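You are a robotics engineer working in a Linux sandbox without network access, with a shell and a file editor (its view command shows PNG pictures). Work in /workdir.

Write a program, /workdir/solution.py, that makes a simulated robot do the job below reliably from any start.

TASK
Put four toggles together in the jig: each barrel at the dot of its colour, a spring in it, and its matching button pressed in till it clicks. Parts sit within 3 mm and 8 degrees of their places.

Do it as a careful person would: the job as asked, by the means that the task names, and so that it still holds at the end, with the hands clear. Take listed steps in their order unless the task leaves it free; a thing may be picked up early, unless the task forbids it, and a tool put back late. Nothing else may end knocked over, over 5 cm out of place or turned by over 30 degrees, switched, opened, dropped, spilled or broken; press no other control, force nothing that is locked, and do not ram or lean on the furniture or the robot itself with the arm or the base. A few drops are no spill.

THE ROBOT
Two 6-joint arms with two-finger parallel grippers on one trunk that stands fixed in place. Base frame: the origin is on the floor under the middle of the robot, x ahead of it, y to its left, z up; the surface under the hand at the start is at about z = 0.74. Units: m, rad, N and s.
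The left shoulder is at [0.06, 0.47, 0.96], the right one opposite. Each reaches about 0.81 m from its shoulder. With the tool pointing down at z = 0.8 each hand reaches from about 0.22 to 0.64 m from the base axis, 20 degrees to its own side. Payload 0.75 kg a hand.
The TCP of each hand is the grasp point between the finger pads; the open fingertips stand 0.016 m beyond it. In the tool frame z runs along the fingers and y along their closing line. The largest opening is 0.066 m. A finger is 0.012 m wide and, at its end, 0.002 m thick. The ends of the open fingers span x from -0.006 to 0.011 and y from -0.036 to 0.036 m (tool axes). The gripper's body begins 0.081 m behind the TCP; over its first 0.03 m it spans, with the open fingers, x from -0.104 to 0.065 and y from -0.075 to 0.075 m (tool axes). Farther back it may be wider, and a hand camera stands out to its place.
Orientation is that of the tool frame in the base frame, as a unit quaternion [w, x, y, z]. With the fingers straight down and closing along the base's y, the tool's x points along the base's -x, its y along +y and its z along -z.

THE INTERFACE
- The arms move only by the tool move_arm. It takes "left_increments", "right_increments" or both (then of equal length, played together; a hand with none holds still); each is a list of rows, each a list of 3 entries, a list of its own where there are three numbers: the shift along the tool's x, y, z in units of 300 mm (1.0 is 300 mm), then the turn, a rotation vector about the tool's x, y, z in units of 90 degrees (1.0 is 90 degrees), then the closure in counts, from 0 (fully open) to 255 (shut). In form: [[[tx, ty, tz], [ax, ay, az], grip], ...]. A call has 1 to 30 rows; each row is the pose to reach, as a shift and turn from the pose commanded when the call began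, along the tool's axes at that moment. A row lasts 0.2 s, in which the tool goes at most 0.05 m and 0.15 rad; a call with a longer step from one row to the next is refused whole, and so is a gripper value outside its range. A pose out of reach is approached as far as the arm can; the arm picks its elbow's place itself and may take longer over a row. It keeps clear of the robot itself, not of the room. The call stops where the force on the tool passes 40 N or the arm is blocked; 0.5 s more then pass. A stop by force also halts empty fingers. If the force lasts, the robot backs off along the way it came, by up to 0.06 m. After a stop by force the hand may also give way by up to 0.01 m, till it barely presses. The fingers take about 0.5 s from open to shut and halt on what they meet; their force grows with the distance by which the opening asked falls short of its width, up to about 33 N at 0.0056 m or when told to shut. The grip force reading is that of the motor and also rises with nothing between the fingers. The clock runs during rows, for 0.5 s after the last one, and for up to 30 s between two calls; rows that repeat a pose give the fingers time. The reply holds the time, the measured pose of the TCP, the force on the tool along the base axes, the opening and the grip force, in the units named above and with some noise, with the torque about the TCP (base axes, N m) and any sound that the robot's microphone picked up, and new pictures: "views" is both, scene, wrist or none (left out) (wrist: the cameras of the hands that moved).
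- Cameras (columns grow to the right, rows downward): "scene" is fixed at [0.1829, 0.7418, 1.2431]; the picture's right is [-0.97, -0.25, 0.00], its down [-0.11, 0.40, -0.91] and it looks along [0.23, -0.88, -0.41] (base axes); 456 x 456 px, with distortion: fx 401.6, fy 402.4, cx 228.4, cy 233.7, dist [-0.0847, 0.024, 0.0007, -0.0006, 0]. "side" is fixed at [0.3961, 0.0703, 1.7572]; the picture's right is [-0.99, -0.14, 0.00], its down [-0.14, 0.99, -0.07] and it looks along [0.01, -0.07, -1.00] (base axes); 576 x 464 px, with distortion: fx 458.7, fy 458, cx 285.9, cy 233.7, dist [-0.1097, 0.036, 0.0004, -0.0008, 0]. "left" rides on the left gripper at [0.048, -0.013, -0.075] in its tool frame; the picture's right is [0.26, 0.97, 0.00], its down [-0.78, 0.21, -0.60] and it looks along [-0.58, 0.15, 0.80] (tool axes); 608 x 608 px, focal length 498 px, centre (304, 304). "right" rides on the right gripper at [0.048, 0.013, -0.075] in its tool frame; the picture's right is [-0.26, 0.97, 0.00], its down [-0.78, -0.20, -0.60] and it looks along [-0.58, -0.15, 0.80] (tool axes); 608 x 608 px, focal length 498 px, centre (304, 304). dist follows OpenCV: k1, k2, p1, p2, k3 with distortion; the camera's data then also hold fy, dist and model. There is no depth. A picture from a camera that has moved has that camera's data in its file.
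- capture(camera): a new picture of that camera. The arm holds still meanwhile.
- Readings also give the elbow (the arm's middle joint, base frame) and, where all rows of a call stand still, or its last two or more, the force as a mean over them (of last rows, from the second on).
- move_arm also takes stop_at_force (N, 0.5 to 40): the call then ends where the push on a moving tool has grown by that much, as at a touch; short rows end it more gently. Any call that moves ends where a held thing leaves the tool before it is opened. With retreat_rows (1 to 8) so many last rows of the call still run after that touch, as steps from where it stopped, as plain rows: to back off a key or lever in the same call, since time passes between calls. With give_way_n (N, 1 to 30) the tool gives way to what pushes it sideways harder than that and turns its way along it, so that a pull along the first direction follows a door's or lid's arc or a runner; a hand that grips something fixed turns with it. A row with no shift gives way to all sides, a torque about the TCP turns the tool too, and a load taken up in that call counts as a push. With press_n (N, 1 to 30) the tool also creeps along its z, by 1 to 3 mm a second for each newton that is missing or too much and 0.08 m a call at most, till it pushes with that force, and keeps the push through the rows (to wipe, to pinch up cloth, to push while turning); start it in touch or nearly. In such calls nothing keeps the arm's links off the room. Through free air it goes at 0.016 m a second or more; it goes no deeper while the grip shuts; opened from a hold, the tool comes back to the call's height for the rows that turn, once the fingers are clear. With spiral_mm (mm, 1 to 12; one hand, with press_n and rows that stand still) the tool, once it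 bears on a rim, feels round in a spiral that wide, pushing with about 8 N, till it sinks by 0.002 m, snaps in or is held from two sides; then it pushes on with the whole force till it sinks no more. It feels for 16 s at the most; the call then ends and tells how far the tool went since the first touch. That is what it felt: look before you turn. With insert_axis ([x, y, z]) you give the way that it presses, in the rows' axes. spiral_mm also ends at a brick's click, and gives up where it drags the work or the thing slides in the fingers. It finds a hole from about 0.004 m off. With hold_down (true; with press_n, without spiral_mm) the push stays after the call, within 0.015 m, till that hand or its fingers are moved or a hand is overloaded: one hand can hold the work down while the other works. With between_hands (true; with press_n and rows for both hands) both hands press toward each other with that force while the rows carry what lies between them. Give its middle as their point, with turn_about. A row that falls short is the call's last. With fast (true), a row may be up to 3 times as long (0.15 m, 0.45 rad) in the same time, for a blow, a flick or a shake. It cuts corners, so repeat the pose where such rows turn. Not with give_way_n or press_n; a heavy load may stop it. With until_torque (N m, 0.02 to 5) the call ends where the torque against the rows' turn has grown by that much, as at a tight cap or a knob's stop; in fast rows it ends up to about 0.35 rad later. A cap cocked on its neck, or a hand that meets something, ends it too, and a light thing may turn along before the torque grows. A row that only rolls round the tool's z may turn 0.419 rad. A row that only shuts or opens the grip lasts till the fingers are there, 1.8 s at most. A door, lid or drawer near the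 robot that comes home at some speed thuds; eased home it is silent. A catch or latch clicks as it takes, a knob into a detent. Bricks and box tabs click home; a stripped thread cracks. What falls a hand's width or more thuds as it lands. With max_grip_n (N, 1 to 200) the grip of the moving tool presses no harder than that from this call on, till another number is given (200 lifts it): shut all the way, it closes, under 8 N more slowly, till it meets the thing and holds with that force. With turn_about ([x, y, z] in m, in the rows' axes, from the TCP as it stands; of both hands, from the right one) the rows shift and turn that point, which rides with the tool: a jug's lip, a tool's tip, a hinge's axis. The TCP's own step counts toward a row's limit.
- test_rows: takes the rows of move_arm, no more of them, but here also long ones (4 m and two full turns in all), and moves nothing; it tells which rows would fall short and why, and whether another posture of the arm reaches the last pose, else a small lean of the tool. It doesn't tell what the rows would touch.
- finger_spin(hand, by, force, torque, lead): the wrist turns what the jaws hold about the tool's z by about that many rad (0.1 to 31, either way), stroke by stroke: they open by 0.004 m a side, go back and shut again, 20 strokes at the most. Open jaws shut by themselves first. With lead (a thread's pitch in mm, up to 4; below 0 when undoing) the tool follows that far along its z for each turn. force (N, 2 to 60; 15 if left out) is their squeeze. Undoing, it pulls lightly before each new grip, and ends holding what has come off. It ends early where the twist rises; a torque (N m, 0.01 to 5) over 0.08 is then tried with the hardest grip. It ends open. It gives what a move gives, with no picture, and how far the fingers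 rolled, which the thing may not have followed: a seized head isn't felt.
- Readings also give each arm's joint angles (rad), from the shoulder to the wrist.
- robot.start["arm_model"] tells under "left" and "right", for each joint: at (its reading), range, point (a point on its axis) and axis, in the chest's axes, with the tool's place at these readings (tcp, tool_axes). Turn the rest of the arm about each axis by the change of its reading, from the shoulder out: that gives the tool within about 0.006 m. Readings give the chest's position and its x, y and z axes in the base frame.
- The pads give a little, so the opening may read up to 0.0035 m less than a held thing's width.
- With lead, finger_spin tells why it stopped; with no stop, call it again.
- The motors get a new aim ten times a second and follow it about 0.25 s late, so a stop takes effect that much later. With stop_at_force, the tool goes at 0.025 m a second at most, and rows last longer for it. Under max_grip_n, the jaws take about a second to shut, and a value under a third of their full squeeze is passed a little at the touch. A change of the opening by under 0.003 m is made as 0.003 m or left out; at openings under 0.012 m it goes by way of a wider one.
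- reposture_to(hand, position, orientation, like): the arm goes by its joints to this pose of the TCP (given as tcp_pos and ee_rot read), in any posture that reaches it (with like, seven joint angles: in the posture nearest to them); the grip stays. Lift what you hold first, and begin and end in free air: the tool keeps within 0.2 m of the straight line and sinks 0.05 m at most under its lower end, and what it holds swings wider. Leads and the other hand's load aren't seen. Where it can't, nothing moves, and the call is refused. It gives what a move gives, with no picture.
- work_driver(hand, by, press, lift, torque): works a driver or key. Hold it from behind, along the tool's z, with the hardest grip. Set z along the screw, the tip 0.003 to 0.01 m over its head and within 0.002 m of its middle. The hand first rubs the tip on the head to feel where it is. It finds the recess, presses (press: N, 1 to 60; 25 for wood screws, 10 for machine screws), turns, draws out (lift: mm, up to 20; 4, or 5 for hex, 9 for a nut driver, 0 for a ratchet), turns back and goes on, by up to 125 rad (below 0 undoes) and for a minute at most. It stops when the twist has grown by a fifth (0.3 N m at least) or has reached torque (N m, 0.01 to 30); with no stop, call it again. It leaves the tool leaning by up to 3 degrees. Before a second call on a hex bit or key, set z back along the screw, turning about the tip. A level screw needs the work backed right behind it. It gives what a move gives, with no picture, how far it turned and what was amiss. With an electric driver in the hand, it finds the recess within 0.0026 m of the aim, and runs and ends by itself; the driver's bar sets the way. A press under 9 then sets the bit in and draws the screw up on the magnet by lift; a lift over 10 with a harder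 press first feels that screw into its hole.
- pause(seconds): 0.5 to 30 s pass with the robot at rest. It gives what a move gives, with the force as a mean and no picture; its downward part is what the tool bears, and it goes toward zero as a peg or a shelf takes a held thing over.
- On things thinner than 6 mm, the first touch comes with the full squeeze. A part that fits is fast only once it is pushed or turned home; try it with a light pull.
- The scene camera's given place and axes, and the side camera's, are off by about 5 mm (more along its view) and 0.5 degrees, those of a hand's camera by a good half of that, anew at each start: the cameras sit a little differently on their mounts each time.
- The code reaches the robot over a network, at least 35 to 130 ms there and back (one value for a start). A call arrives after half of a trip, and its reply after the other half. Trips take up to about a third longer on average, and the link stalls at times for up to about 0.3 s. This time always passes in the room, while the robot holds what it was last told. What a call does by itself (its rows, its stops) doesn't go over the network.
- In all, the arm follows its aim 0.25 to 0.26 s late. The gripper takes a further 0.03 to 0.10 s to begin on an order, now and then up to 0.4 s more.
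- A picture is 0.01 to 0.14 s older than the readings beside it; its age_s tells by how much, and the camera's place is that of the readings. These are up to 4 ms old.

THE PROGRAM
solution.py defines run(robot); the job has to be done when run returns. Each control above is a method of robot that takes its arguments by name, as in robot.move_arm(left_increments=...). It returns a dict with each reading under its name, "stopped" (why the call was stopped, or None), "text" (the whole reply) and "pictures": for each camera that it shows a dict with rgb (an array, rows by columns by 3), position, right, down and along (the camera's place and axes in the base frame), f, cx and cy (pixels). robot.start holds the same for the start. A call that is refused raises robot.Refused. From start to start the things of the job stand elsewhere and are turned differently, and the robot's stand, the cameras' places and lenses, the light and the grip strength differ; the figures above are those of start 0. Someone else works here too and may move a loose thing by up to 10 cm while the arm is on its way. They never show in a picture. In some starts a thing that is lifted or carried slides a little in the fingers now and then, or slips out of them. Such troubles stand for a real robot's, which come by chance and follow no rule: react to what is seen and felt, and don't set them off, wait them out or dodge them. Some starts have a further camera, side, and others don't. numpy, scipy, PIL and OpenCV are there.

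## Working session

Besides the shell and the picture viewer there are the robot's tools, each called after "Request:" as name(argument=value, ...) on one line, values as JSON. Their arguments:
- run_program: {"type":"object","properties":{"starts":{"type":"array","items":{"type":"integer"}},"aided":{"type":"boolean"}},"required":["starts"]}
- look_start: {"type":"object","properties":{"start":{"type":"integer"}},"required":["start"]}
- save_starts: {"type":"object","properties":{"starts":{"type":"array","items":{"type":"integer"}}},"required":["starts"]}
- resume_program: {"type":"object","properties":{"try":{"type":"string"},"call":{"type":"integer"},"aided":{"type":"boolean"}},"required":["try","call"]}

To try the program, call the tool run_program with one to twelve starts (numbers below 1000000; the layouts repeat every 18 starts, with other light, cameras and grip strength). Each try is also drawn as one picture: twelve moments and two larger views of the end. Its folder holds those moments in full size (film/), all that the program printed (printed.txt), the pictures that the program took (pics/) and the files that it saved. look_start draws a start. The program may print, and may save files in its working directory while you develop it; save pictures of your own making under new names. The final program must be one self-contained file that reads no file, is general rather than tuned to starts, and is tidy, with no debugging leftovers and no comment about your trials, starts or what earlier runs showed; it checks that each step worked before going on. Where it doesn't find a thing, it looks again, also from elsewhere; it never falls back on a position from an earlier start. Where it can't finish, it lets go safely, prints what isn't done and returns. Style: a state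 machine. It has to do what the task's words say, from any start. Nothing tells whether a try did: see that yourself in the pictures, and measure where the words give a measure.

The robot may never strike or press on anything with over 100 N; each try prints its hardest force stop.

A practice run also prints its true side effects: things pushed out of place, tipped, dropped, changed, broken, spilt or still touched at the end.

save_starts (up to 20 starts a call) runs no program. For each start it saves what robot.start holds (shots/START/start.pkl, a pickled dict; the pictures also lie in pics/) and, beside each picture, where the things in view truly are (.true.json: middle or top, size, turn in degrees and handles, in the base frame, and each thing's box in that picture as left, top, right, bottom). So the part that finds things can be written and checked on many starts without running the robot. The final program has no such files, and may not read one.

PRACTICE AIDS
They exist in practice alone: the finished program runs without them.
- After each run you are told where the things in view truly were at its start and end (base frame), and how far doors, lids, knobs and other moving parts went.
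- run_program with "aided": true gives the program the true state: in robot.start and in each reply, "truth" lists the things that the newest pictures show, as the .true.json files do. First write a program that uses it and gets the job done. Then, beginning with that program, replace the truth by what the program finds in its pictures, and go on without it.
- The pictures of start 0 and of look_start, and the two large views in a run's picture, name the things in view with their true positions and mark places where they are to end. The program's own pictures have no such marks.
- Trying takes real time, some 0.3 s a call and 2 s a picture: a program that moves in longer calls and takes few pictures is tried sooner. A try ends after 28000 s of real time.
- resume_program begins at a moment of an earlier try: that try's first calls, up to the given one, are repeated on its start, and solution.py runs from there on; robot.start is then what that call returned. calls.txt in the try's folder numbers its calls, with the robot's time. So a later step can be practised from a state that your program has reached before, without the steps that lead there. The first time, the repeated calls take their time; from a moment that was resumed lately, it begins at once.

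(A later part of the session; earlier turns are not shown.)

```bash
cd /workdir && cat src/30_view.py src/40_jig.py
```

```text
# ---------------------------------------------------------------- pictures

def finger_corners(width, depth):
    """The corners of both fingers' sections at some depths behind their tips: finger, corner, depth."""
    depth = np.asarray(depth, float)
    inner, outer, z = width / 2 + 0.1 * depth, width / 2 + 2.86 * MM + 0.41 * depth, 0.96 * MM - depth
    rear, front = -4.67 * MM - 0.36 * depth, 4.88 * MM + 0.21 * depth
    one = np.array([[rear, inner, z], [front, inner, z], [front, outer, z], [rear, outer, z]]).transpose(0, 2, 1)
    return np.array([one, one * [1, -1, 1]])


def segment(start, end, count, trim=0.15):
    """Points along an edge, each followed by the edge's direction."""
    start, end = np.asarray(start, float), np.asarray(end, float)
    share = np.linspace(trim, 1 - trim, count)[:, None]
    return np.c_[start + (end - start) * share, np.tile((end - start) / norm(end - start), (count, 1))]


def polygon(corners, counts, trim=0.15):
    return np.vstack([segment(start, end, count, trim)
                      for start, end, count in zip(corners, np.roll(corners, -1, 0), itertools.cycle(counts))])


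def circle(pose, radius, count):
    angle = np.arange(count) * 2 * np.pi / count
    out = np.c_[np.cos(angle), np.sin(angle), 0 * angle]
    return np.c_[carry(pose, out * radius), np.cross([0, 0, 1], out) @ pose[:3, :3].T]


def sample(image, pixels):
    """An image's values at pixels of any shape; zero outside."""
    flat = np.asarray(pixels, np.float32).reshape(-1, 2)
    padded = np.resize(flat, (len(flat) // 256 + 1, 256, 2))
    values = cv2.remap(image, padded, None, cv2.INTER_LINEAR).reshape((-1,) + image.shape[2:])
    return values[:len(flat)].reshape(np.shape(pixels)[:-1] + image.shape[2:])


def paint(mask, pixels, value=1):
    """Fills the convex hull of some pixels."""
    hull = cv2.convexHull((np.clip(pixels, -4000, 4000) * 8).round().astype(np.int32))
    return cv2.fillConvexPoly(mask, hull, value, shift=3)


def disc(radius):
    return cv2.getStructuringElement(cv2.MORPH_ELLIPSE, (2 * int(radius) + 1,) * 2)


def grow(mask, pixels):
    return cv2.dilate(mask, disc(pixels))


def filled(mask, gap):
    """A mask with its narrow gaps closed and its holes filled."""
    closed = cv2.morphologyEx(mask, cv2.MORPH_CLOSE, disc(gap))
    return cv2.drawContours(closed, cv2.findContours(closed, cv2.RETR_EXTERNAL, cv2.CHAIN_APPROX_SIMPLE)[0], -1, 1, -1)


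def patches(view, mask, height):
    """The middle pixel of each patch of a mask, its place at a height, and its size (square metres, face on)."""
    count, _, stats, middles = cv2.connectedComponentsWithStats(mask)
    camera = view.camera
    for middle, area in zip(middles[1:], stats[1:, 4]):
        if area >= 30:
            spot = view.ground(middle, height)
            depth = (spot - place_of(camera)) @ camera[:3, 2]
            if norm(spot - place_of(camera)) < 0.6:
                yield middle, spot, area * (depth / view.focal) ** 2 / norm(view.rays(middle))


class View:
    """A picture of a hand's camera, with the arm's readings at that moment."""

    def __init__(self, arm):
        picture = arm.reply["pictures"][arm.side]
        self.arm, self.joints, self.width = arm, arm.joints, arm.width
        self.rgb, self.focal = np.asarray(picture["rgb"]), picture["f"]
        self.centre = np.array([picture["cx"], picture["cy"]]) - 0.5
        self.mask = functools.cache(self.looks_like)

    @property
    def hand(self):
        return self.arm.hand_at(self.joints)

    @property
    def camera(self):
        return self.hand @ self.arm.mount

    def pixels(self, seen, points):
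        """Where the points of a thing show, given its pose as seen from the camera."""
        points = carry(seen, points)
        return points[..., :2] / np.maximum(points[..., 2:], 0.005) * self.focal + self.centre

    def rays(self, pixels):
        slopes = (np.asarray(pixels) - self.centre) / self.focal
        return np.concatenate([slopes, np.ones_like(slopes[..., :1])], -1)

    def ground(self, pixels, height):
        """Where the rays through some pixels come down to a height."""
        camera = self.camera
        rays = self.rays(pixels) @ camera[:3, :3].T
        return place_of(camera) + rays * (height - camera[2, 3]) / np.minimum(rays[..., 2:], -0.01)

    def blank(self):
        return np.zeros(self.rgb.shape[:2], np.uint8)

    def logs(self):
        return np.log(cv2.GaussianBlur(self.rgb.astype(np.float32), (0, 0), 0.8) + 4)

    def looks_like(self, material):
        """The pixels that look like a colour of plastic, like wood, or like steel wire."""
        r, g, b = cv2.split(self.logs)
        red, blue, least, most = r - g, b - g, np.minimum(np.minimum(r, g), b), np.maximum(np.maximum(r, g), b)
        if material == "steel":
            ridges = cv2.morphologyEx(np.log(np.exp(least) + 16), cv2.MORPH_TOPHAT, disc(5))
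            return ((ridges > 0.15) & (most - least < 0.46)).astype(np.uint8)
        mask = {"red": (red > 0.45) & (blue > -0.42 * red) & (blue < 0.3),
                "yellow": (blue < -0.5) & (red < np.minimum(0.02 - 0.45 * blue, 0.58)) & (red > -0.1),
                "green": (red < -0.2) & (blue < 0.05),
                "blue": (blue > 0.3) & (red < 0.15),
                "wood": (red > 0.1) & (red < 0.6) & (red - blue > 0.3) & (np.abs(red + blue) < 0.3)}[material]
        return (mask & (most > np.log(24))).astype(np.uint8)

    def past_fingers(self, margin=2):
        """The pixels that the fingers leave free."""
        mask = self.blank()
        for finger in finger_corners(self.width, [0, 65 * MM]):
            paint(mask, self.pixels(inverse(self.arm.mount), finger.reshape(-1, 3)))
        return 1 - grow(mask, margin)

    def normals(self, seen, edges):
        pixels = self.pixels(seen, edges[:, :3])
        along = self.pixels(seen, edges[:, :3] + edges[:, 3:] * 1e-4) - pixels
        along /= norm(along)[:, None] + 1e-12
        return pixels, along[:, ::-1] * [1, -1]


@dataclass
class Sight:
    """A view prepared for fitting: poses go through frame into the camera's, free marks the usable pixels."""
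    view: View
    frame: np.ndarray
    free: np.ndarray
    image: np.ndarray

    def find_edges(self, pose, edges, reach):
        """Searches across each of a model's edges for the clearest edge in the picture.

        Gives the model's points, the pixels found, the normals, and how many points were in view.
        """
        pixels, normals = self.view.normals(self.frame @ pose, edges)
        steps = np.arange(-reach - 1, reach + 1.01, 0.5)
        line = pixels[:, None] + steps[:, None] * normals[:, None]
        sideways = (normals[:, ::-1] * [1.5, -1.5])[:, None]
        profile = sum(sample(self.image, line + side * sideways) for side in (-1, 0, 1)) / 3
        contrast = norm((profile[:, 2:] - profile[:, :-2]).reshape(len(edges), len(steps) - 2, -1))
        best = (contrast * np.exp(-0.6 * (steps[1:-1] / reach) ** 2)).argmax(1).clip(1, len(steps) - 4)
        before, peak, after = (contrast[np.arange(len(best)), best + k] for k in (-1, 0, 1))
        finer = (0.5 * (before - after) / np.minimum(before - 2 * peak + after, -1e-6)).clip(-1, 1)
        found = pixels + normals * (steps[best + 1] + 0.5 * finer)[:, None]
        inside = (np.abs(pixels - self.view.centre) < self.view.centre - reach - 2).all(1)
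        shown = inside & (sample(self.free, pixels) > 0)
        used = shown & (peak > 0.02) & (sample(self.free, found) > 0)
        return edges[used, :3], found[used], normals[used], shown.sum()


def fit_edges(sights, model, posed, sigma, reaches, start=None):
    """Lays a model's edges on those of the pictures.

    model gives the edges that show from a pose; posed turns parameters (zero as expected, sigma their
    spread) into the pose. Gives the pose, the share of the edges in view that were met, and their number.
    """
    x = np.zeros(len(sigma)) if start is None else start
    for reach in reaches:
        matches = [sight.find_edges(posed(x), model(sight.frame @ posed(x)), reach) for sight in sights]
        if sum(len(match[0]) for match in matches) < 8:
            return posed(x), 0.0, 0

        def errors(x):
            pose = posed(x)
            return np.concatenate([((sight.view.pixels(sight.frame @ pose, points) - found) * normals).sum(1) / 0.7
                                   for sight, (points, found, normals, _) in zip(sights, matches)])

        x = robust_solve(errors, x, np.asarray(sigma, float), max(reach / 3, 0.8))
    met = int((np.abs(errors(x)) < 1.3).sum())
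    return posed(x), met / sum(match[3] for match in matches), met


# ---------------------------------------------------------------- the jig, and calibration on it

JIG_TOP = TABLE + 18 * MM
POCKET_DEPTH = 10 * MM
POCKETS = np.array([[0, (1.5 - k) * 52 * MM, 0] for k in range(4)])
DOTS = POCKETS + [-26 * MM, 0, 0.8 * MM]
DOT_RADIUS = 8.93 * MM
JIG_OUTLINE = np.array([[24, 103.8, 0], [-39.5, 103.8, 0], [-39.5, -103.8, 0], [24, -103.8, 0]]) * MM


def jig_edges():
    half = np.array([[10.33, 9.35, 0], [5.15, 14.08, 0], [-5.15, 14.08, 0], [-10.33, 9.35, 0]]) * MM
    return np.vstack([polygon(np.vstack([half, -half]) + pocket, (2, 4, 2, 6), 0.25) for pocket in POCKETS]
                     + [circle(move(*dot), DOT_RADIUS, 24) for dot in DOTS]
                     + [polygon(JIG_OUTLINE, (12, 40), 0.04)])


JIG_EDGES = jig_edges()


def dots_in(view):
    """The colour, pixel and place of each coloured patch that is about as large as a dot."""
    free, lens, dots = view.past_fingers(), place_of(view.camera), []
    for colour in COLOURS:
        for pixel, spot, size in patches(view, view.mask(colour) & free, JIG_TOP):
            if 0.6 < size * norm(lens - spot) / (lens - spot)[2] / (np.pi * DOT_RADIUS ** 2) < 1.5:
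                dots.append((colour, pixel, spot))
    return dots


def spot_jig(view):
    """The jig's pose and the colours of its dots, if the view shows all four in their row."""
    dots = dots_in(view)
    for row in itertools.product(*([dot for dot in dots if dot[0] == colour] for colour in COLOURS)):
        row = sorted(row, key=lambda dot: -dot[2][1])
        spots = np.array([dot[2] for dot in row])
        along = spots[0] - spots[3]
        jig = move(*spots.mean(0)) @ turn("z", np.arctan2(-along[0], along[1])) @ move(*-DOTS.mean(0))
        if norm(carry(jig, DOTS) - spots).max() < 10 * MM:
            order = [dot[0] for dot in row]
            if jig_in(view, jig, order) is not None:
                jig[2, 3] = JIG_TOP
                return jig, order
    return None


def jig_in(view, jig, order):
    """The empty jig's pose in a view's camera, or None."""
    expected = inverse(view.camera) @ jig
    pixels = view.pixels(expected, DOTS)
    dots = [(order.index(colour), pixel) for colour, pixel, _ in dots_in(view)]
    pairs = []
    for slot, pixel in dots:
        slip = pixel - pixels[slot]
        near = {k: other for k, other in dots if norm(other - pixels[k] - slip) < 25}
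        if norm(slip) < 130 and len(near) > len(pairs):
            pairs = list(near.items())
    if len(pairs) < 2:
        return None
    slots, seen = (np.array(column) for column in zip(*pairs))
    sigma = np.array([0.02, 0.02, 0.01, 0.05, 0.05, 0.05])

    def posed(x):
        return expected @ pose_of(x)

    x = robust_solve(lambda x: (view.pixels(posed(x), DOTS[slots]) - seen).ravel() / 2, np.zeros(6), sigma, 100)
    sight = Sight(view, np.eye(4), view.past_fingers(4), view.logs)
    seen, share, count = fit_edges([sight], lambda _: JIG_EDGES, posed, sigma, (9, 7, 5, 3, 2), x)
    return seen if share > 0.6 and count > 100 else None


def measure_mount(views):
    """The camera's true seat on the hand, from the edges of the open fingers that all the views share."""
    view, mount = View(views[0].arm), views[0].arm.mount
    view.rgb = np.median([other.rgb for other in views], 0).clip(25, 255)
    edges = []
    for corners in finger_corners(FULL_OPENING, [0, 22 * MM, 45 * MM]):
        edges += [segment(corners[0, 0], corners[0, 2], 24, 0.05), segment(corners[0, 0], corners[1, 0], 8, 0.12),
                  segment(corners[2, 0], corners[2, 1], 14, 0.05)]
    edges = np.vstack(edges)
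    shifts = grid(*[np.arange(-9, 10) * MM] * 3)
    pixels = view.pixels(inverse(mount @ move(*shifts.T)), edges[:, :3])
    across = 4 * view.normals(inverse(mount), edges)[1]
    light = cv2.GaussianBlur(view.logs.max(2), (0, 0), 2)
    best = shifts[np.abs(sample(light, pixels + across) - sample(light, pixels - across)).clip(0, 1).sum(1).argmax()]
    seen, share, _ = fit_edges([Sight(view, np.eye(4), view.blank() + 1, view.logs)], lambda _: edges,
                               lambda x: inverse(mount @ pose_of(x)), [3 * MM] * 3 + [0.3 * DEG] * 3,
                               (8, 5, 3, 2), np.r_[best, 0, 0, 0])
    return inverse(seen) if share > 0.7 else None


def calibrate(arm, jig, sightings):
    """Sets the arm's joint offsets, base and hand so that the sightings of the jig agree. Gives the misfit."""
    joints = np.array([view.joints for view, _ in sightings])
    spread = np.r_[np.array([3, 0.6, 0.6, 3, 3, 3]) * DEG, 0.03, 0.03, 0.005, [1.5 * MM] * 3, [0.4 * DEG] * 3]

    def misses(x):
        arm.offsets, arm.base, arm.pinch = x[:6], x[6:9], PINCH @ pose_of(x[9:])
        found = arm.hand_at(joints) @ arm.mount @ np.array([seen for _, seen in sightings])
        return np.array([step_of(pose) for pose in inverse(jig) @ found]) / np.repeat([0.4 * MM, 0.2 * DEG], 3)

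    x = least_squares(lambda x: np.r_[misses(x).ravel(), x / spread], np.zeros(15),
                      x_scale=spread, loss="soft_l1", f_scale=2).x
    return 0.4 * MM * np.median(norm(misses(x)[:, :3]))


def calibration_postures(arm, jig, count):
    """Postures that look at the jig from well over it and differ as much as possible."""
    yaw, tilt, roll, height, along = grid(range(-20, 101, 15), range(0, 41, 10), (-15, 0, 15),
                                          (0.07, 0.11, 0.15), (-0.03, 0.03)).T
    targets = carry(jig, np.c_[0 * along - 0.01, along, 0 * along])
    hands = arm.facing(targets, height, pointing(-arm.outward * yaw * DEG, tilt * DEG) @ turn("x", roll * DEG))
    joints = arm.joints_for(hands)
    joints = joints[(arm.strain(joints) < 1) & (carry(inverse(jig) @ hands, HAND_BODY)[..., 0].max(1) < 0.06)]
    chosen = [np.median(joints, 0)]
    for _ in range(count):
        chosen.append(joints[norm(joints[:, None] - chosen).min(1).argmax()])
    return chosen[1:]
```

```bash
cd /workdir && cat src/50_parts.py src/60_plan.py
```

```text
# ---------------------------------------------------------------- the parts, and finding them

class Shape:
    """Prisms with rounded corners around a part's middle: x is its long way, z its axis. Given in mm."""

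    def __init__(self, name, prisms, marks=()):
        self.name = name
        self.prisms = np.array(prisms, float) * [MM, MM, 1, MM, MM]  # half x, half y, squareness, foot, top
        self.marks = list(marks)
        self.half = np.r_[self.prisms[:, :2].max(0), self.prisms[:, 4].max()]
        angle = np.arange(48) * np.pi / 24
        way = np.c_[np.cos(angle), np.sin(angle)]
        self.rims = []
        for half_x, half_y, power, foot, top in self.prisms:
            flat = way * [half_x, half_y] / (np.abs(way) ** power).sum(1, keepdims=True) ** (1 / power)
            self.rims.append(np.array([np.c_[flat, np.full(48, z)] for z in (foot, top)]))

    def silhouette(self, view, seen, mask=None, corner=0):
        mask = view.blank() if mask is None else mask
        for rims in self.rims:
            paint(mask, view.pixels(seen, rims.reshape(-1, 3)) - corner)
        return mask

    def edges(self, seen):
        """The edges that a camera sees of the part; of a spring, only the outline."""
        eye, edges = place_of(inverse(seen)), []
        for foot, top in self.rims:
            along = np.roll(foot, -1, 0) - foot
            facing = np.cross(eye - foot, along)[:, 2] > 0
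            for rim, end_shows in ((foot, eye[2] < foot[0, 2]), (top, eye[2] > top[0, 2])):
                shown = facing | end_shows if self.marks else facing ^ end_shows
                edges.append(np.c_[rim + along / 2, along / norm(along)[:, None]][shown])
            edges += [segment(foot[i], top[i], int(norm(top[i] - foot[i]) / 0.002), 0.1)
                      for i in np.flatnonzero(facing != np.roll(facing, 1))]
        edges = np.vstack(edges + [mark for mark, face in self.marks if (eye - mark[0, :3]) @ face > 0.02])
        sight = eye - edges[:, :3]
        probes = edges[:, :3] + np.arange(1, 30, 2)[:, None, None] * MM * sight / norm(sight)[:, None]
        return edges[~self.holds(probes, 0.3 * MM).any(0)]

    def holds(self, points, inset=0.0):
        inside = False
        for half_x, half_y, power, foot, top in self.prisms:
            inside = inside | (((np.abs(points[..., :2] / [half_x - inset, half_y - inset]) ** power).sum(-1) < 1)
                               & (points[..., 2] > foot + inset) & (points[..., 2] < top - inset))
        return inside

    def resting(self, orientation):
        """How high the middle lies over a flat support."""
        return -min(carry(orientation, rims.reshape(-1, 3))[:, 2].min() for rims in self.rims)


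def cord_holes(half_y, z, radius):
    return [(circle(move(0, side * half_y, z) @ turn("x", np.pi / 2), radius, 16), np.array([0, side, 0]))
            for side in (-1, 1)]


MOUTH = np.array([[9.08, 6.37, 17], [-9.08, 6.37, 17], [-9.08, -6.37, 17], [9.08, -6.37, 17]]) * MM
CORD_HOLE_HEIGHT, CORD_HOLE_RADIUS = 9.25 * MM, 4.4 * MM
BARREL = Shape("barrel", [(13, 9.54, 3.66, -17, 17)], [(polygon(MOUTH, (8, 6)), np.array([0, 0, 1]))]
               + cord_holes(9.54 * MM, CORD_HOLE_HEIGHT, CORD_HOLE_RADIUS))
BUTTON = Shape("button", [(11.5, 7.85, 3.76, 5.8, 14), (8.57, 5.94, 30, -13.85, 5.8)],
               cord_holes(5.94 * MM, -2.95 * MM, 4.35 * MM))
SPRING = Shape("spring", [(5.35, 5.35, 2, -8.5, 8.5)])
HOLDER_FLOOR, HOLDER_TOP = TABLE + 5 * MM, TABLE + 9.5 * MM


@dataclass(eq=False)
class Part:
    shape: Shape
    material: str
    pose: np.ndarray
    score: float = 0.0

    def __str__(self):
        return self.shape.name if self.shape is SPRING else f"{self.material} {self.shape.name}"

    @property
    def place(self):
        return place_of(self.pose)

    @property
    def upright(self):
        return self.pose[2, 2] > 0.95


def rest_poses(shape, fallen):
    """The ways in which a part stands at first, or lies on the table after a fall."""
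    lean = 7 * DEG if shape is BUTTON else 0
    lying = [turn("x", np.pi / 2 - lean), turn("y", np.pi / 2 - lean), turn("x", np.pi)]
    ways = (lying[:1] if shape is SPRING else lying) if fallen else [np.eye(4)]
    floor = TABLE if fallen or shape is BARREL else HOLDER_FLOOR
    poses = []
    for way in ways:
        round_the_axis = shape is SPRING and not fallen
        half_turn_alike = shape is SPRING or abs(way[2, 2]) > 0.9
        for yaw in np.arange(0, 1 if round_the_axis else 180 if half_turn_alike else 360, 15):
            poses.append(move(z=floor + shape.resting(way)) @ turn("z", yaw * DEG) @ way)
    return poses


def overlap(view, shape, seen, mask, free, reach):
    """Slides a part's silhouette over a mask. Gives the best shift in pixels, and how well the two then agree."""
    pixels = view.pixels(seen, np.vstack(shape.rims).reshape(-1, 3))
    band = max(3, int(np.ptp(pixels, axis=0).min() / 6))
    corner = np.floor(pixels.min(0)).astype(int) - band
    size = np.ceil(pixels.max(0)).astype(int) + band - corner
    if size.max() > 500 or (corner > mask.shape[::-1]).any() or (corner + size < 0).any():
        return np.zeros(2), 0.0
    inner = shape.silhouette(view, seen, np.zeros(size[::-1], np.uint8), corner)
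    outer = grow(inner, band)
    crop = np.float32([[1, 0, reach - corner[0]], [0, 1, reach - corner[1]]])
    mask, free = (cv2.warpAffine(image, crop, (size + 2 * reach).tolist(), flags=cv2.INTER_NEAREST).astype(np.float32)
                  for image in (mask, free))
    both, hidden_or_not, around = (cv2.matchTemplate(image, kernel.astype(np.float32), cv2.TM_CCORR) for image, kernel
                                   in ((mask * free, inner), (free, inner), (mask * free, outer - inner)))
    agreement = both / (0.8 * hidden_or_not + 0.2 * inner.sum() + around + 1)
    _, best, _, where = cv2.minMaxLoc(agreement)
    return np.array(where, float) - reach, best


def spring_image(view, seen, free):
    """The hull of the wire near where a spring is thought to be."""
    rows, columns = np.nonzero(view.mask("steel") & free & grow(SPRING.silhouette(view, seen), 3))
    hull = paint(view.blank(), np.c_[columns, rows]) if len(rows) > 10 else view.blank()
    return cv2.GaussianBlur(hull.astype(np.float32), (0, 0), 1)


def part_mask(view, part, distance):
    gap = round(1.3 * MM * view.focal / distance) + 1 if part.shape is SPRING else 1
    return filled(view.mask(part.material), gap)


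def below(view, pose, height):
    """The pixels of a part's silhouette that lie under a height, where a holder would hide them."""
    shape = Shape("foot", [(6.5, 6.5, 2, -9.5, (height - pose[2, 3]) / MM)])
    above = Shape("rest", [(6.5, 6.5, 2, (height - pose[2, 3]) / MM + 1.5, 11)])
    seen = inverse(view.camera) @ pose
    return shape.silhouette(view, seen) & (1 - above.silhouette(view, seen))


def locate(view, part, guesses, reach, free, keep=1):
    """The best-fitting resting pose of a part near some guesses, and its score. reach is in metres."""
    camera = view.camera
    frame, distance = inverse(camera), norm(place_of(guesses[0]) - place_of(camera))
    mask, found = part_mask(view, part, distance), []
    for pose in guesses:
        for pixels in (int(reach * view.focal / distance), 6):
            shift, agreement = overlap(view, part.shape, frame @ pose, mask, free, pixels)
            pose = pose.copy()
            pose[:3, 3] = view.ground(view.pixels(frame, place_of(pose)) + shift, pose[2, 3])
            if norm(shift) < 6:
                break
        found.append((agreement, pose))
    found.sort(key=lambda entry: -entry[0])
    fits = [refine([(view, free)], part, pose, mask) for agreement, pose in found[:keep] if agreement > 0.4]
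    return max(fits, key=lambda fit: fit[1], default=(None, 0.0))


def refine(views, part, pose, mask=None, rise=1 * MM, lean=0.3 * DEG):
    """Fits a resting part's edges in some views, each with its free pixels. Gives the pose and a score."""
    sights = []
    for view, free in views:
        frame = inverse(view.camera)
        if part.shape is SPRING:
            if pose[2, 2] > 0.95 and pose[2, 3] - SPRING.half[2] < HOLDER_TOP:
                free = free & (1 - grow(below(view, pose, HOLDER_TOP), 3))
            sights.append(Sight(view, frame, free, spring_image(view, frame @ pose, free)))
        else:
            sights.append(Sight(view, frame, free, view.logs))
    spot, way = move(*place_of(pose)), move(*-place_of(pose)) @ pose
    yaw = 1e-4 if part.shape is SPRING and pose[2, 2] > 0.95 else 10 * DEG
    pose, share, _ = fit_edges(sights, part.shape.edges, lambda x: spot @ pose_of(x) @ way,
                               [5 * MM, 5 * MM, rise, lean, lean, yaw], (5, 4, 3, 2))
    last = sights[-1]
    mask = part_mask(last.view, part, norm(place_of(last.frame @ pose))) if mask is None else mask
    agreement = overlap(last.view, part.shape, last.frame @ pose, mask, last.free, 1)[1]
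    return pose, agreement * (0.6 + 0.4 * share)


def sightings(view, materials, fallen, free, plausible):
    """The parts of some materials that a view seems to show, at places that are plausible."""
    found = []
    for material in materials:
        shapes, least, most = ([SPRING], 50, 280) if material == "steel" else ([BARREL, BUTTON], 150, 1800)
        mask = part_mask(view, Part(shapes[0], material, None), view.camera[2, 3] - TABLE + 0.05) & free
        for pixel, spot, size in patches(view, mask, TABLE + 15 * MM):
            span = np.sqrt(size) * view.focal / norm(spot - place_of(view.camera))
            around = circle(move(*pixel), 1.1 * span + 3, 24)[:, :2]
            on_wood = sample(view.mask("wood") & free, around).sum() > 0.3 * sample(free, around).sum()
            if least < size / MM ** 2 < most and (on_wood or fallen) and plausible(spot):
                fits = []
                for shape in shapes:
                    guesses = rest_poses(shape, False) + (rest_poses(shape, True) if fallen else [])
                    for guess in guesses:
                        guess[:3, 3] = view.ground(pixel, guess[2, 3])
                    fits.append(Part(shape, material, *locate(view, Part(shape, material, None), guesses, 3 * MM, free, 2)))
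                found.append(max(fits, key=lambda part: part.score))
    return [part for part in found if part.score > 0.55]


def merge(found):
    """Joins the sightings of the same thing. What was seen well and often comes first."""
    merged = []
    for part in sorted(found, key=lambda part: -part.score):
        same = [other for other in merged if other.material == part.material and norm(other.place - part.place) < 14 * MM]
        if not same:
            merged.append(part)
        elif same[0].shape is part.shape:
            same[0].score += 0.1 * (part.score - 0.55)
    return sorted(merged, key=lambda part: -part.score)


def in_fingers(view, part, held):
    """A held part's pose in the hand, sought near the one known so far, and its score."""
    frame, shape = inverse(view.arm.mount), part.shape
    free = view.past_fingers(0)
    mask, guesses = part_mask(view, Part(shape, part.material, None), 0.1), []
    for pitch in (0,) if shape is SPRING else (0, -10, 10, -20, 20):
        guess = turn("y", pitch * DEG) @ held
        shift, agreement = overlap(view, shape, frame @ guess, mask, free, 40)
        seen = frame @ guess
        downward = view.pixels(frame @ move(*-MM * view.hand[2, :3] * [1, 0, 1]) @ guess, np.zeros(3)) - view.pixels(seen, np.zeros(3))
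        slide = np.clip(shift @ downward / (downward @ downward + 1), -8, 8)
        guesses.append((agreement - abs(pitch) * 0.002, move(*-slide * MM * view.hand[2, :3] * [1, 0, 1]) @ guess))
    fits = []
    for _, guess in sorted(guesses, key=lambda entry: -entry[0])[:2]:
        if shape is SPRING:
            sight = Sight(view, frame, view.blank() + 1, spring_image(view, frame @ guess, free))
            sigma = [0.4 * MM, 0.3 * MM, 1 * MM, 0.5 * DEG, 1 * DEG, 0.01 * DEG]
        else:
            sight = Sight(view, frame, view.blank() + 1, view.logs)
            sigma = [3 * MM, 0.5 * MM, 3 * MM, 1 * DEG, 5 * DEG, 1 * DEG]
        upright = turn("y", np.arctan2(-view.hand[2, 0], -view.hand[2, 2]))
        pose, share, _ = fit_edges([sight], shape.edges, lambda x: upright @ pose_of(x) @ inverse(upright) @ guess,
                                   sigma, (7, 5, 3, 2))
        fits.append((pose, share))
    return max(fits, key=lambda fit: fit[1])


def into_barrel(eye):
    """Points of a seated spring that can be seen from eye through its barrel's openings (barrel's frame)."""
    points = np.vstack([circle(move(z=z * MM), 4.8 * MM, 24)[:, :3] for z in (2, 0.5, -1, -2.5, -4)])
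    sight = eye - points
    probes = points + np.arange(1, 32)[:, None, None] * MM * sight / norm(sight)[:, None]
    hollow = ((np.abs(probes[..., :2]) < MOUTH[0, :2] - MM).all(-1)
              | (np.hypot(probes[..., 0], probes[..., 2] - CORD_HOLE_HEIGHT) < CORD_HOLE_RADIUS - MM))
    return points[~(BARREL.holds(probes) & ~hollow).any(0)]


def steel_in_barrel(view, barrel):
    """The share of colourless, shining pixels where a seated spring would show."""
    seen = inverse(view.camera) @ barrel.pose
    spots = view.blank()
    for pixel in view.pixels(seen, into_barrel(place_of(inverse(seen)))):
        cv2.circle(spots, pixel.round().astype(int).tolist(), 2, 1, -1)
    logs = view.logs[(spots & view.past_fingers()) > 0]
    return ((np.ptp(logs, axis=1) < 0.55) & (logs.min(1) > np.log(45))).sum() / max(len(logs), 50)


# ---------------------------------------------------------------- where things are, and how to move them

SEAT_HEIGHT = {BARREL: 7 * MM, SPRING: 1 * MM, BUTTON: 24 * MM}  # a seated part's middle over the jig's top
ENTRY_DEPTH = {BARREL: POCKET_DEPTH, SPRING: 31.5 * MM, BUTTON: 14 * MM}  # from touching the rim to being seated
SPRING_DROP = 23.5 * MM  # a spring is let go this far over its seat, with its lower half in the barrel
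FINGER_ROOM = 14 * MM  # how much wider than a part the fingers open
CLUTTER = TABLE + 15 * MM  # flat things of no concern reach this high


@dataclass
class Grasps:
    """The ways to hold a shape: the hand's poses in the part, and the poses that leave the part looking alike."""
    hands: np.ndarray
    widths: np.ndarray
    costs: np.ndarray
    alike: np.ndarray


def grasps_of(holds, alike):
    rows = [(move(z=height * MM) @ pointing(yaw * DEG, tilt * DEG), width * MM, cost + ((tilt - 18) / 28) ** 2)
            for yaw, height, width, cost in holds for tilt in range(-50, 51, 5)]
    return Grasps(*map(np.array, zip(*rows)), alike)


HALF_TURNS = turn("z", np.array([0, np.pi]))
ALL_TURNS = turn("z", np.arange(24) * 15 * DEG)
GRASPS = {BARREL: grasps_of([(90, 9, 26, 0), (0, 1.5, 19.1, 0.5)], HALF_TURNS),
          BUTTON: grasps_of([(90, 10, 23, 0), (0, 10, 15.7, 0.5)], HALF_TURNS),
          SPRING: grasps_of([(0, 4.5, 10.7, 0)], np.vstack([ALL_TURNS, ALL_TURNS @ turn("x", np.pi)]))}


@dataclass
class Step:
    """One carry: which arm takes the part at which pose, how it holds it, and where it puts it."""
    cost: float
    arm: Arm
    start: np.ndarray
    grasp: np.ndarray
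    width: float
    goal: np.ndarray


def standoff(arm, hand):
    """A pose over a grasp from which the camera sees the whole part."""
    lens = place_of(arm.mount)
    return move(z=16 * MM) @ hand @ move(*lens / norm(lens) * 40 * MM)


def lookout(arm, hand):
    """A pose beside and over a place of release from which the camera sees past the held part."""
    lens = place_of(arm.mount)
    inward = np.sign(((arm.shoulder - place_of(hand)) * hand[..., :3, 1]).sum(-1))
    return move(z=10 * MM) @ hand @ move(*lens / norm(lens) * 25 * MM) @ move(y=inward * 24 * MM)


class Scene:
    def __init__(self, jig, order):
        self.jig, self.order = jig, order
        self.card = 45 * MM
        self.loose, self.seated, self.views = [], {}, []

    def seat(self, shape, slot):
        """The pose of a part in its place. Springs and buttons go by their barrel as it stands."""
        if shape is BARREL:
            return self.jig @ move(*POCKETS[slot]) @ move(z=SEAT_HEIGHT[BARREL]) @ turn("z", np.pi / 2)
        return self.seated[BARREL, slot].pose @ move(z=SEAT_HEIGHT[shape] - SEAT_HEIGHT[BARREL])

    def find_card(self):
        """Finds how far behind the jig the bare table ends, where the instruction card stands."""
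        depths = np.arange(45, 200, 5) * MM
        points = carry(self.jig, grid(depths, np.linspace(-0.1, 0.1, 21), [TABLE - JIG_TOP]))
        wood = seen = 0
        for view in self.views:
            pixels, free = view.pixels(inverse(view.camera), points), view.past_fingers()
            wood = wood + sample(view.mask("wood") & free, pixels).reshape(len(depths), -1).sum(1)
            seen = seen + sample(free, pixels).reshape(len(depths), -1).sum(1)
        self.card = depths[np.argmin(np.r_[(wood > 0.6 * seen)[:-1], False])]

    def on_jig(self, spot, margin=5 * MM):
        x, y, _ = carry(inverse(self.jig), spot)
        return JIG_OUTLINE[1, 0] - margin < x < JIG_OUTLINE[0, 0] + margin and abs(y) < JIG_OUTLINE[0, 1] + 25 * MM + margin

    def boxes(self, without):
        """The pose and half size of everything that a hand has to keep off."""
        middle, half = JIG_OUTLINE.mean(0), np.ptp(JIG_OUTLINE, axis=0) / 2
        return ([(self.jig @ move(*middle[:2], -0.02), np.r_[half[:2], 0.02]),
                 (self.jig @ move(self.card, 0, TABLE - JIG_TOP) @ turn("y", 25 * DEG) @ move(0.05, 0, 0.15),
                  np.array([0.05, 0.25, 0.17]))]
                + [(part.pose, part.shape.half) for part in self.loose + list(self.seated.values())
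                   if part not in without])

    def room(self, hands, opening, without=(), load=None):
        """For each pose of a hand, the least gap between it or its load and anything else."""
        fingers = finger_corners(opening, np.array([0, 6, 13, 21, 30, 42, 58, 75]) * MM).reshape(-1, 3)
        low = fingers if load is None else np.vstack([fingers, load])
        points = carry(hands, np.vstack([low, HAND_BODY]))
        gaps = points[..., 2] - np.r_[np.full(len(low), TABLE), np.full(len(HAND_BODY), CLUTTER)]
        for pose, half in self.boxes(without):
            beyond = np.abs(carry(inverse(pose), points)) - half
            gaps = np.minimum(gaps, np.maximum(np.maximum(beyond[..., 0], beyond[..., 1]), beyond[..., 2]))
        return gaps.min(-1)

    def hold_costs(self, arm, part, poses, index, without):
        """How hard it is for an arm to hold a part at some poses with one of its grasps."""
        grasps = GRASPS[part.shape]
        hands = poses @ grasps.hands[index]
        costs = np.where(hands[:, 2, 2] < -0.55, arm.strain(arm.joints_for(hands)), np.inf)
        for other in (move(z=30 * MM) @ hands, standoff(arm, hands), lookout(arm, hands)):
            costs = costs + 0.1 * arm.strain(arm.joints_for(other))
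        fine = np.isfinite(costs)
        if fine.any():
            opening = grasps.widths[index] + FINGER_ROOM
            gap = np.minimum(self.room(hands[fine], opening, without),
                             self.room(standoff(arm, hands[fine]), opening, without) - 4 * MM)
            wrist = place_of(hands[fine] @ move(z=-0.2))
            costs[fine] += (np.where(gap > 0.5 * MM, np.maximum(0, 1 - gap / (7 * MM)) * 2, np.inf)
                            + np.maximum(0, 0.24 - wrist[:, 0]) * 10)
        return costs

    def steps(self, arms, part, starts, goals, without):
        """The best carry from each start to each goal, for each arm and grasp."""
        grasps, ends = GRASPS[part.shape], np.array(starts + goals)[:, None] @ GRASPS[part.shape].alike
        for arm, index in itertools.product(arms, range(len(grasps.hands))):
            costs = self.hold_costs(arm, part, ends.reshape(-1, 4, 4), index, without).reshape(ends.shape[:2])
            if part.shape is SPRING:
                costs[len(starts):] += 0.8 * np.abs(ends[len(starts):, :, :3, 0] @ self.jig[:3, 0])
            best, cost = ends[np.arange(len(ends)), costs.argmin(1)], costs.min(1)
            for i, j in itertools.product(range(len(starts)), range(len(starts), len(ends))):
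                if np.isfinite(cost[i] + cost[j]):
                    yield i, j - len(starts), Step(cost[i] + cost[j] + grasps.costs[index], arm, best[i],
                                                   grasps.hands[index], grasps.widths[index], best[j])

    def bare(self, views, spot, hidden=None):
        """Whether the table is seen to be bare around a spot."""
        ring = np.vstack([circle(move(*spot), radius * MM, int(4 * radius))[:, :3] for radius in np.arange(1, 30, 1.5)])
        verdicts = []
        for view in views:
            pixels = view.pixels(inverse(view.camera), ring)
            shown = sample(view.past_fingers(6) if hidden is None else view.past_fingers(6) & (1 - hidden), pixels) > 0
            if shown.mean() > 0.6 and norm(spot - place_of(view.camera)) < 0.5:
                edges = norm(sample(view.logs, pixels[shown] + [1.5, 0]) - sample(view.logs, pixels[shown] - [1.5, 0])) \
                    + norm(sample(view.logs, pixels[shown] + [0, 1.5]) - sample(view.logs, pixels[shown] - [0, 1.5]))
                verdicts.append(sample(view.mask("wood"), pixels[shown]).mean() > 0.96 and np.percentile(edges, 98) < 0.25)
        return sum(verdicts) > 0.5 * len(verdicts)

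    def bare_spots(self, part, count):
        """Free spots of the table, well apart, beginning with those that both arms reach easily."""
        spots = grid(np.arange(0.3, 0.53, 0.02), np.arange(-0.24, 0.21, 0.02), [TABLE])
        others = [other.place for other in self.loose if other is not part]
        chosen = []
        for spot in sorted(spots, key=lambda spot: norm(spot[:2] - [0.36, 0])):
            if (len(chosen) < count and not self.on_jig(spot, 35 * MM)
                    and all(norm((other - spot)[:2]) > 45 * MM for other in others + chosen) and self.bare(self.views, spot)):
                chosen.append(spot)
        return chosen

    def rests(self, part, lying):
        """Poses on free spots of the table in which a part can wait for a new grasp."""
        ways = [pose for pose in rest_poses(part.shape, lying) if abs(pose[2, 2]) < 0.5 or not lying]
        return [move(*spot[:2], TABLE + part.shape.resting(way @ move(*-place_of(way) @ way[:3, :3]))) @ move(*-place_of(way)) @ way
                for spot in self.bare_spots(part, 4) for way in ways[::2 if lying else 1]]

    def routes(self, arms, part, goal, without):
        """First carries that bring a part towards its goal, best first: straight there, or to a rest on the table."""
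        direct = sorted((step for _, _, step in self.steps(arms, part, [part.pose], [goal], without)), key=lambda s: s.cost)
        for step in direct[:12]:
            yield step, True
        rests = self.rests(part, False)
        onward = np.full(len(rests), np.inf)
        for i, _, step in self.steps(arms, part, rests, [goal], without):
            onward[i] = min(onward[i], step.cost)
        first = [(step.cost + onward[j], step) for _, j, step in self.steps(arms, part, [part.pose], rests, without)]
        for cost, step in sorted(first, key=lambda entry: entry[0])[:12]:
            if np.isfinite(cost):
                yield step, False
        if not part.upright:
            first = self.steps(arms, part, [part.pose], self.rests(part, True), without)
            for step in sorted((step for _, _, step in first), key=lambda s: s.cost)[:12]:
                yield step, False
```

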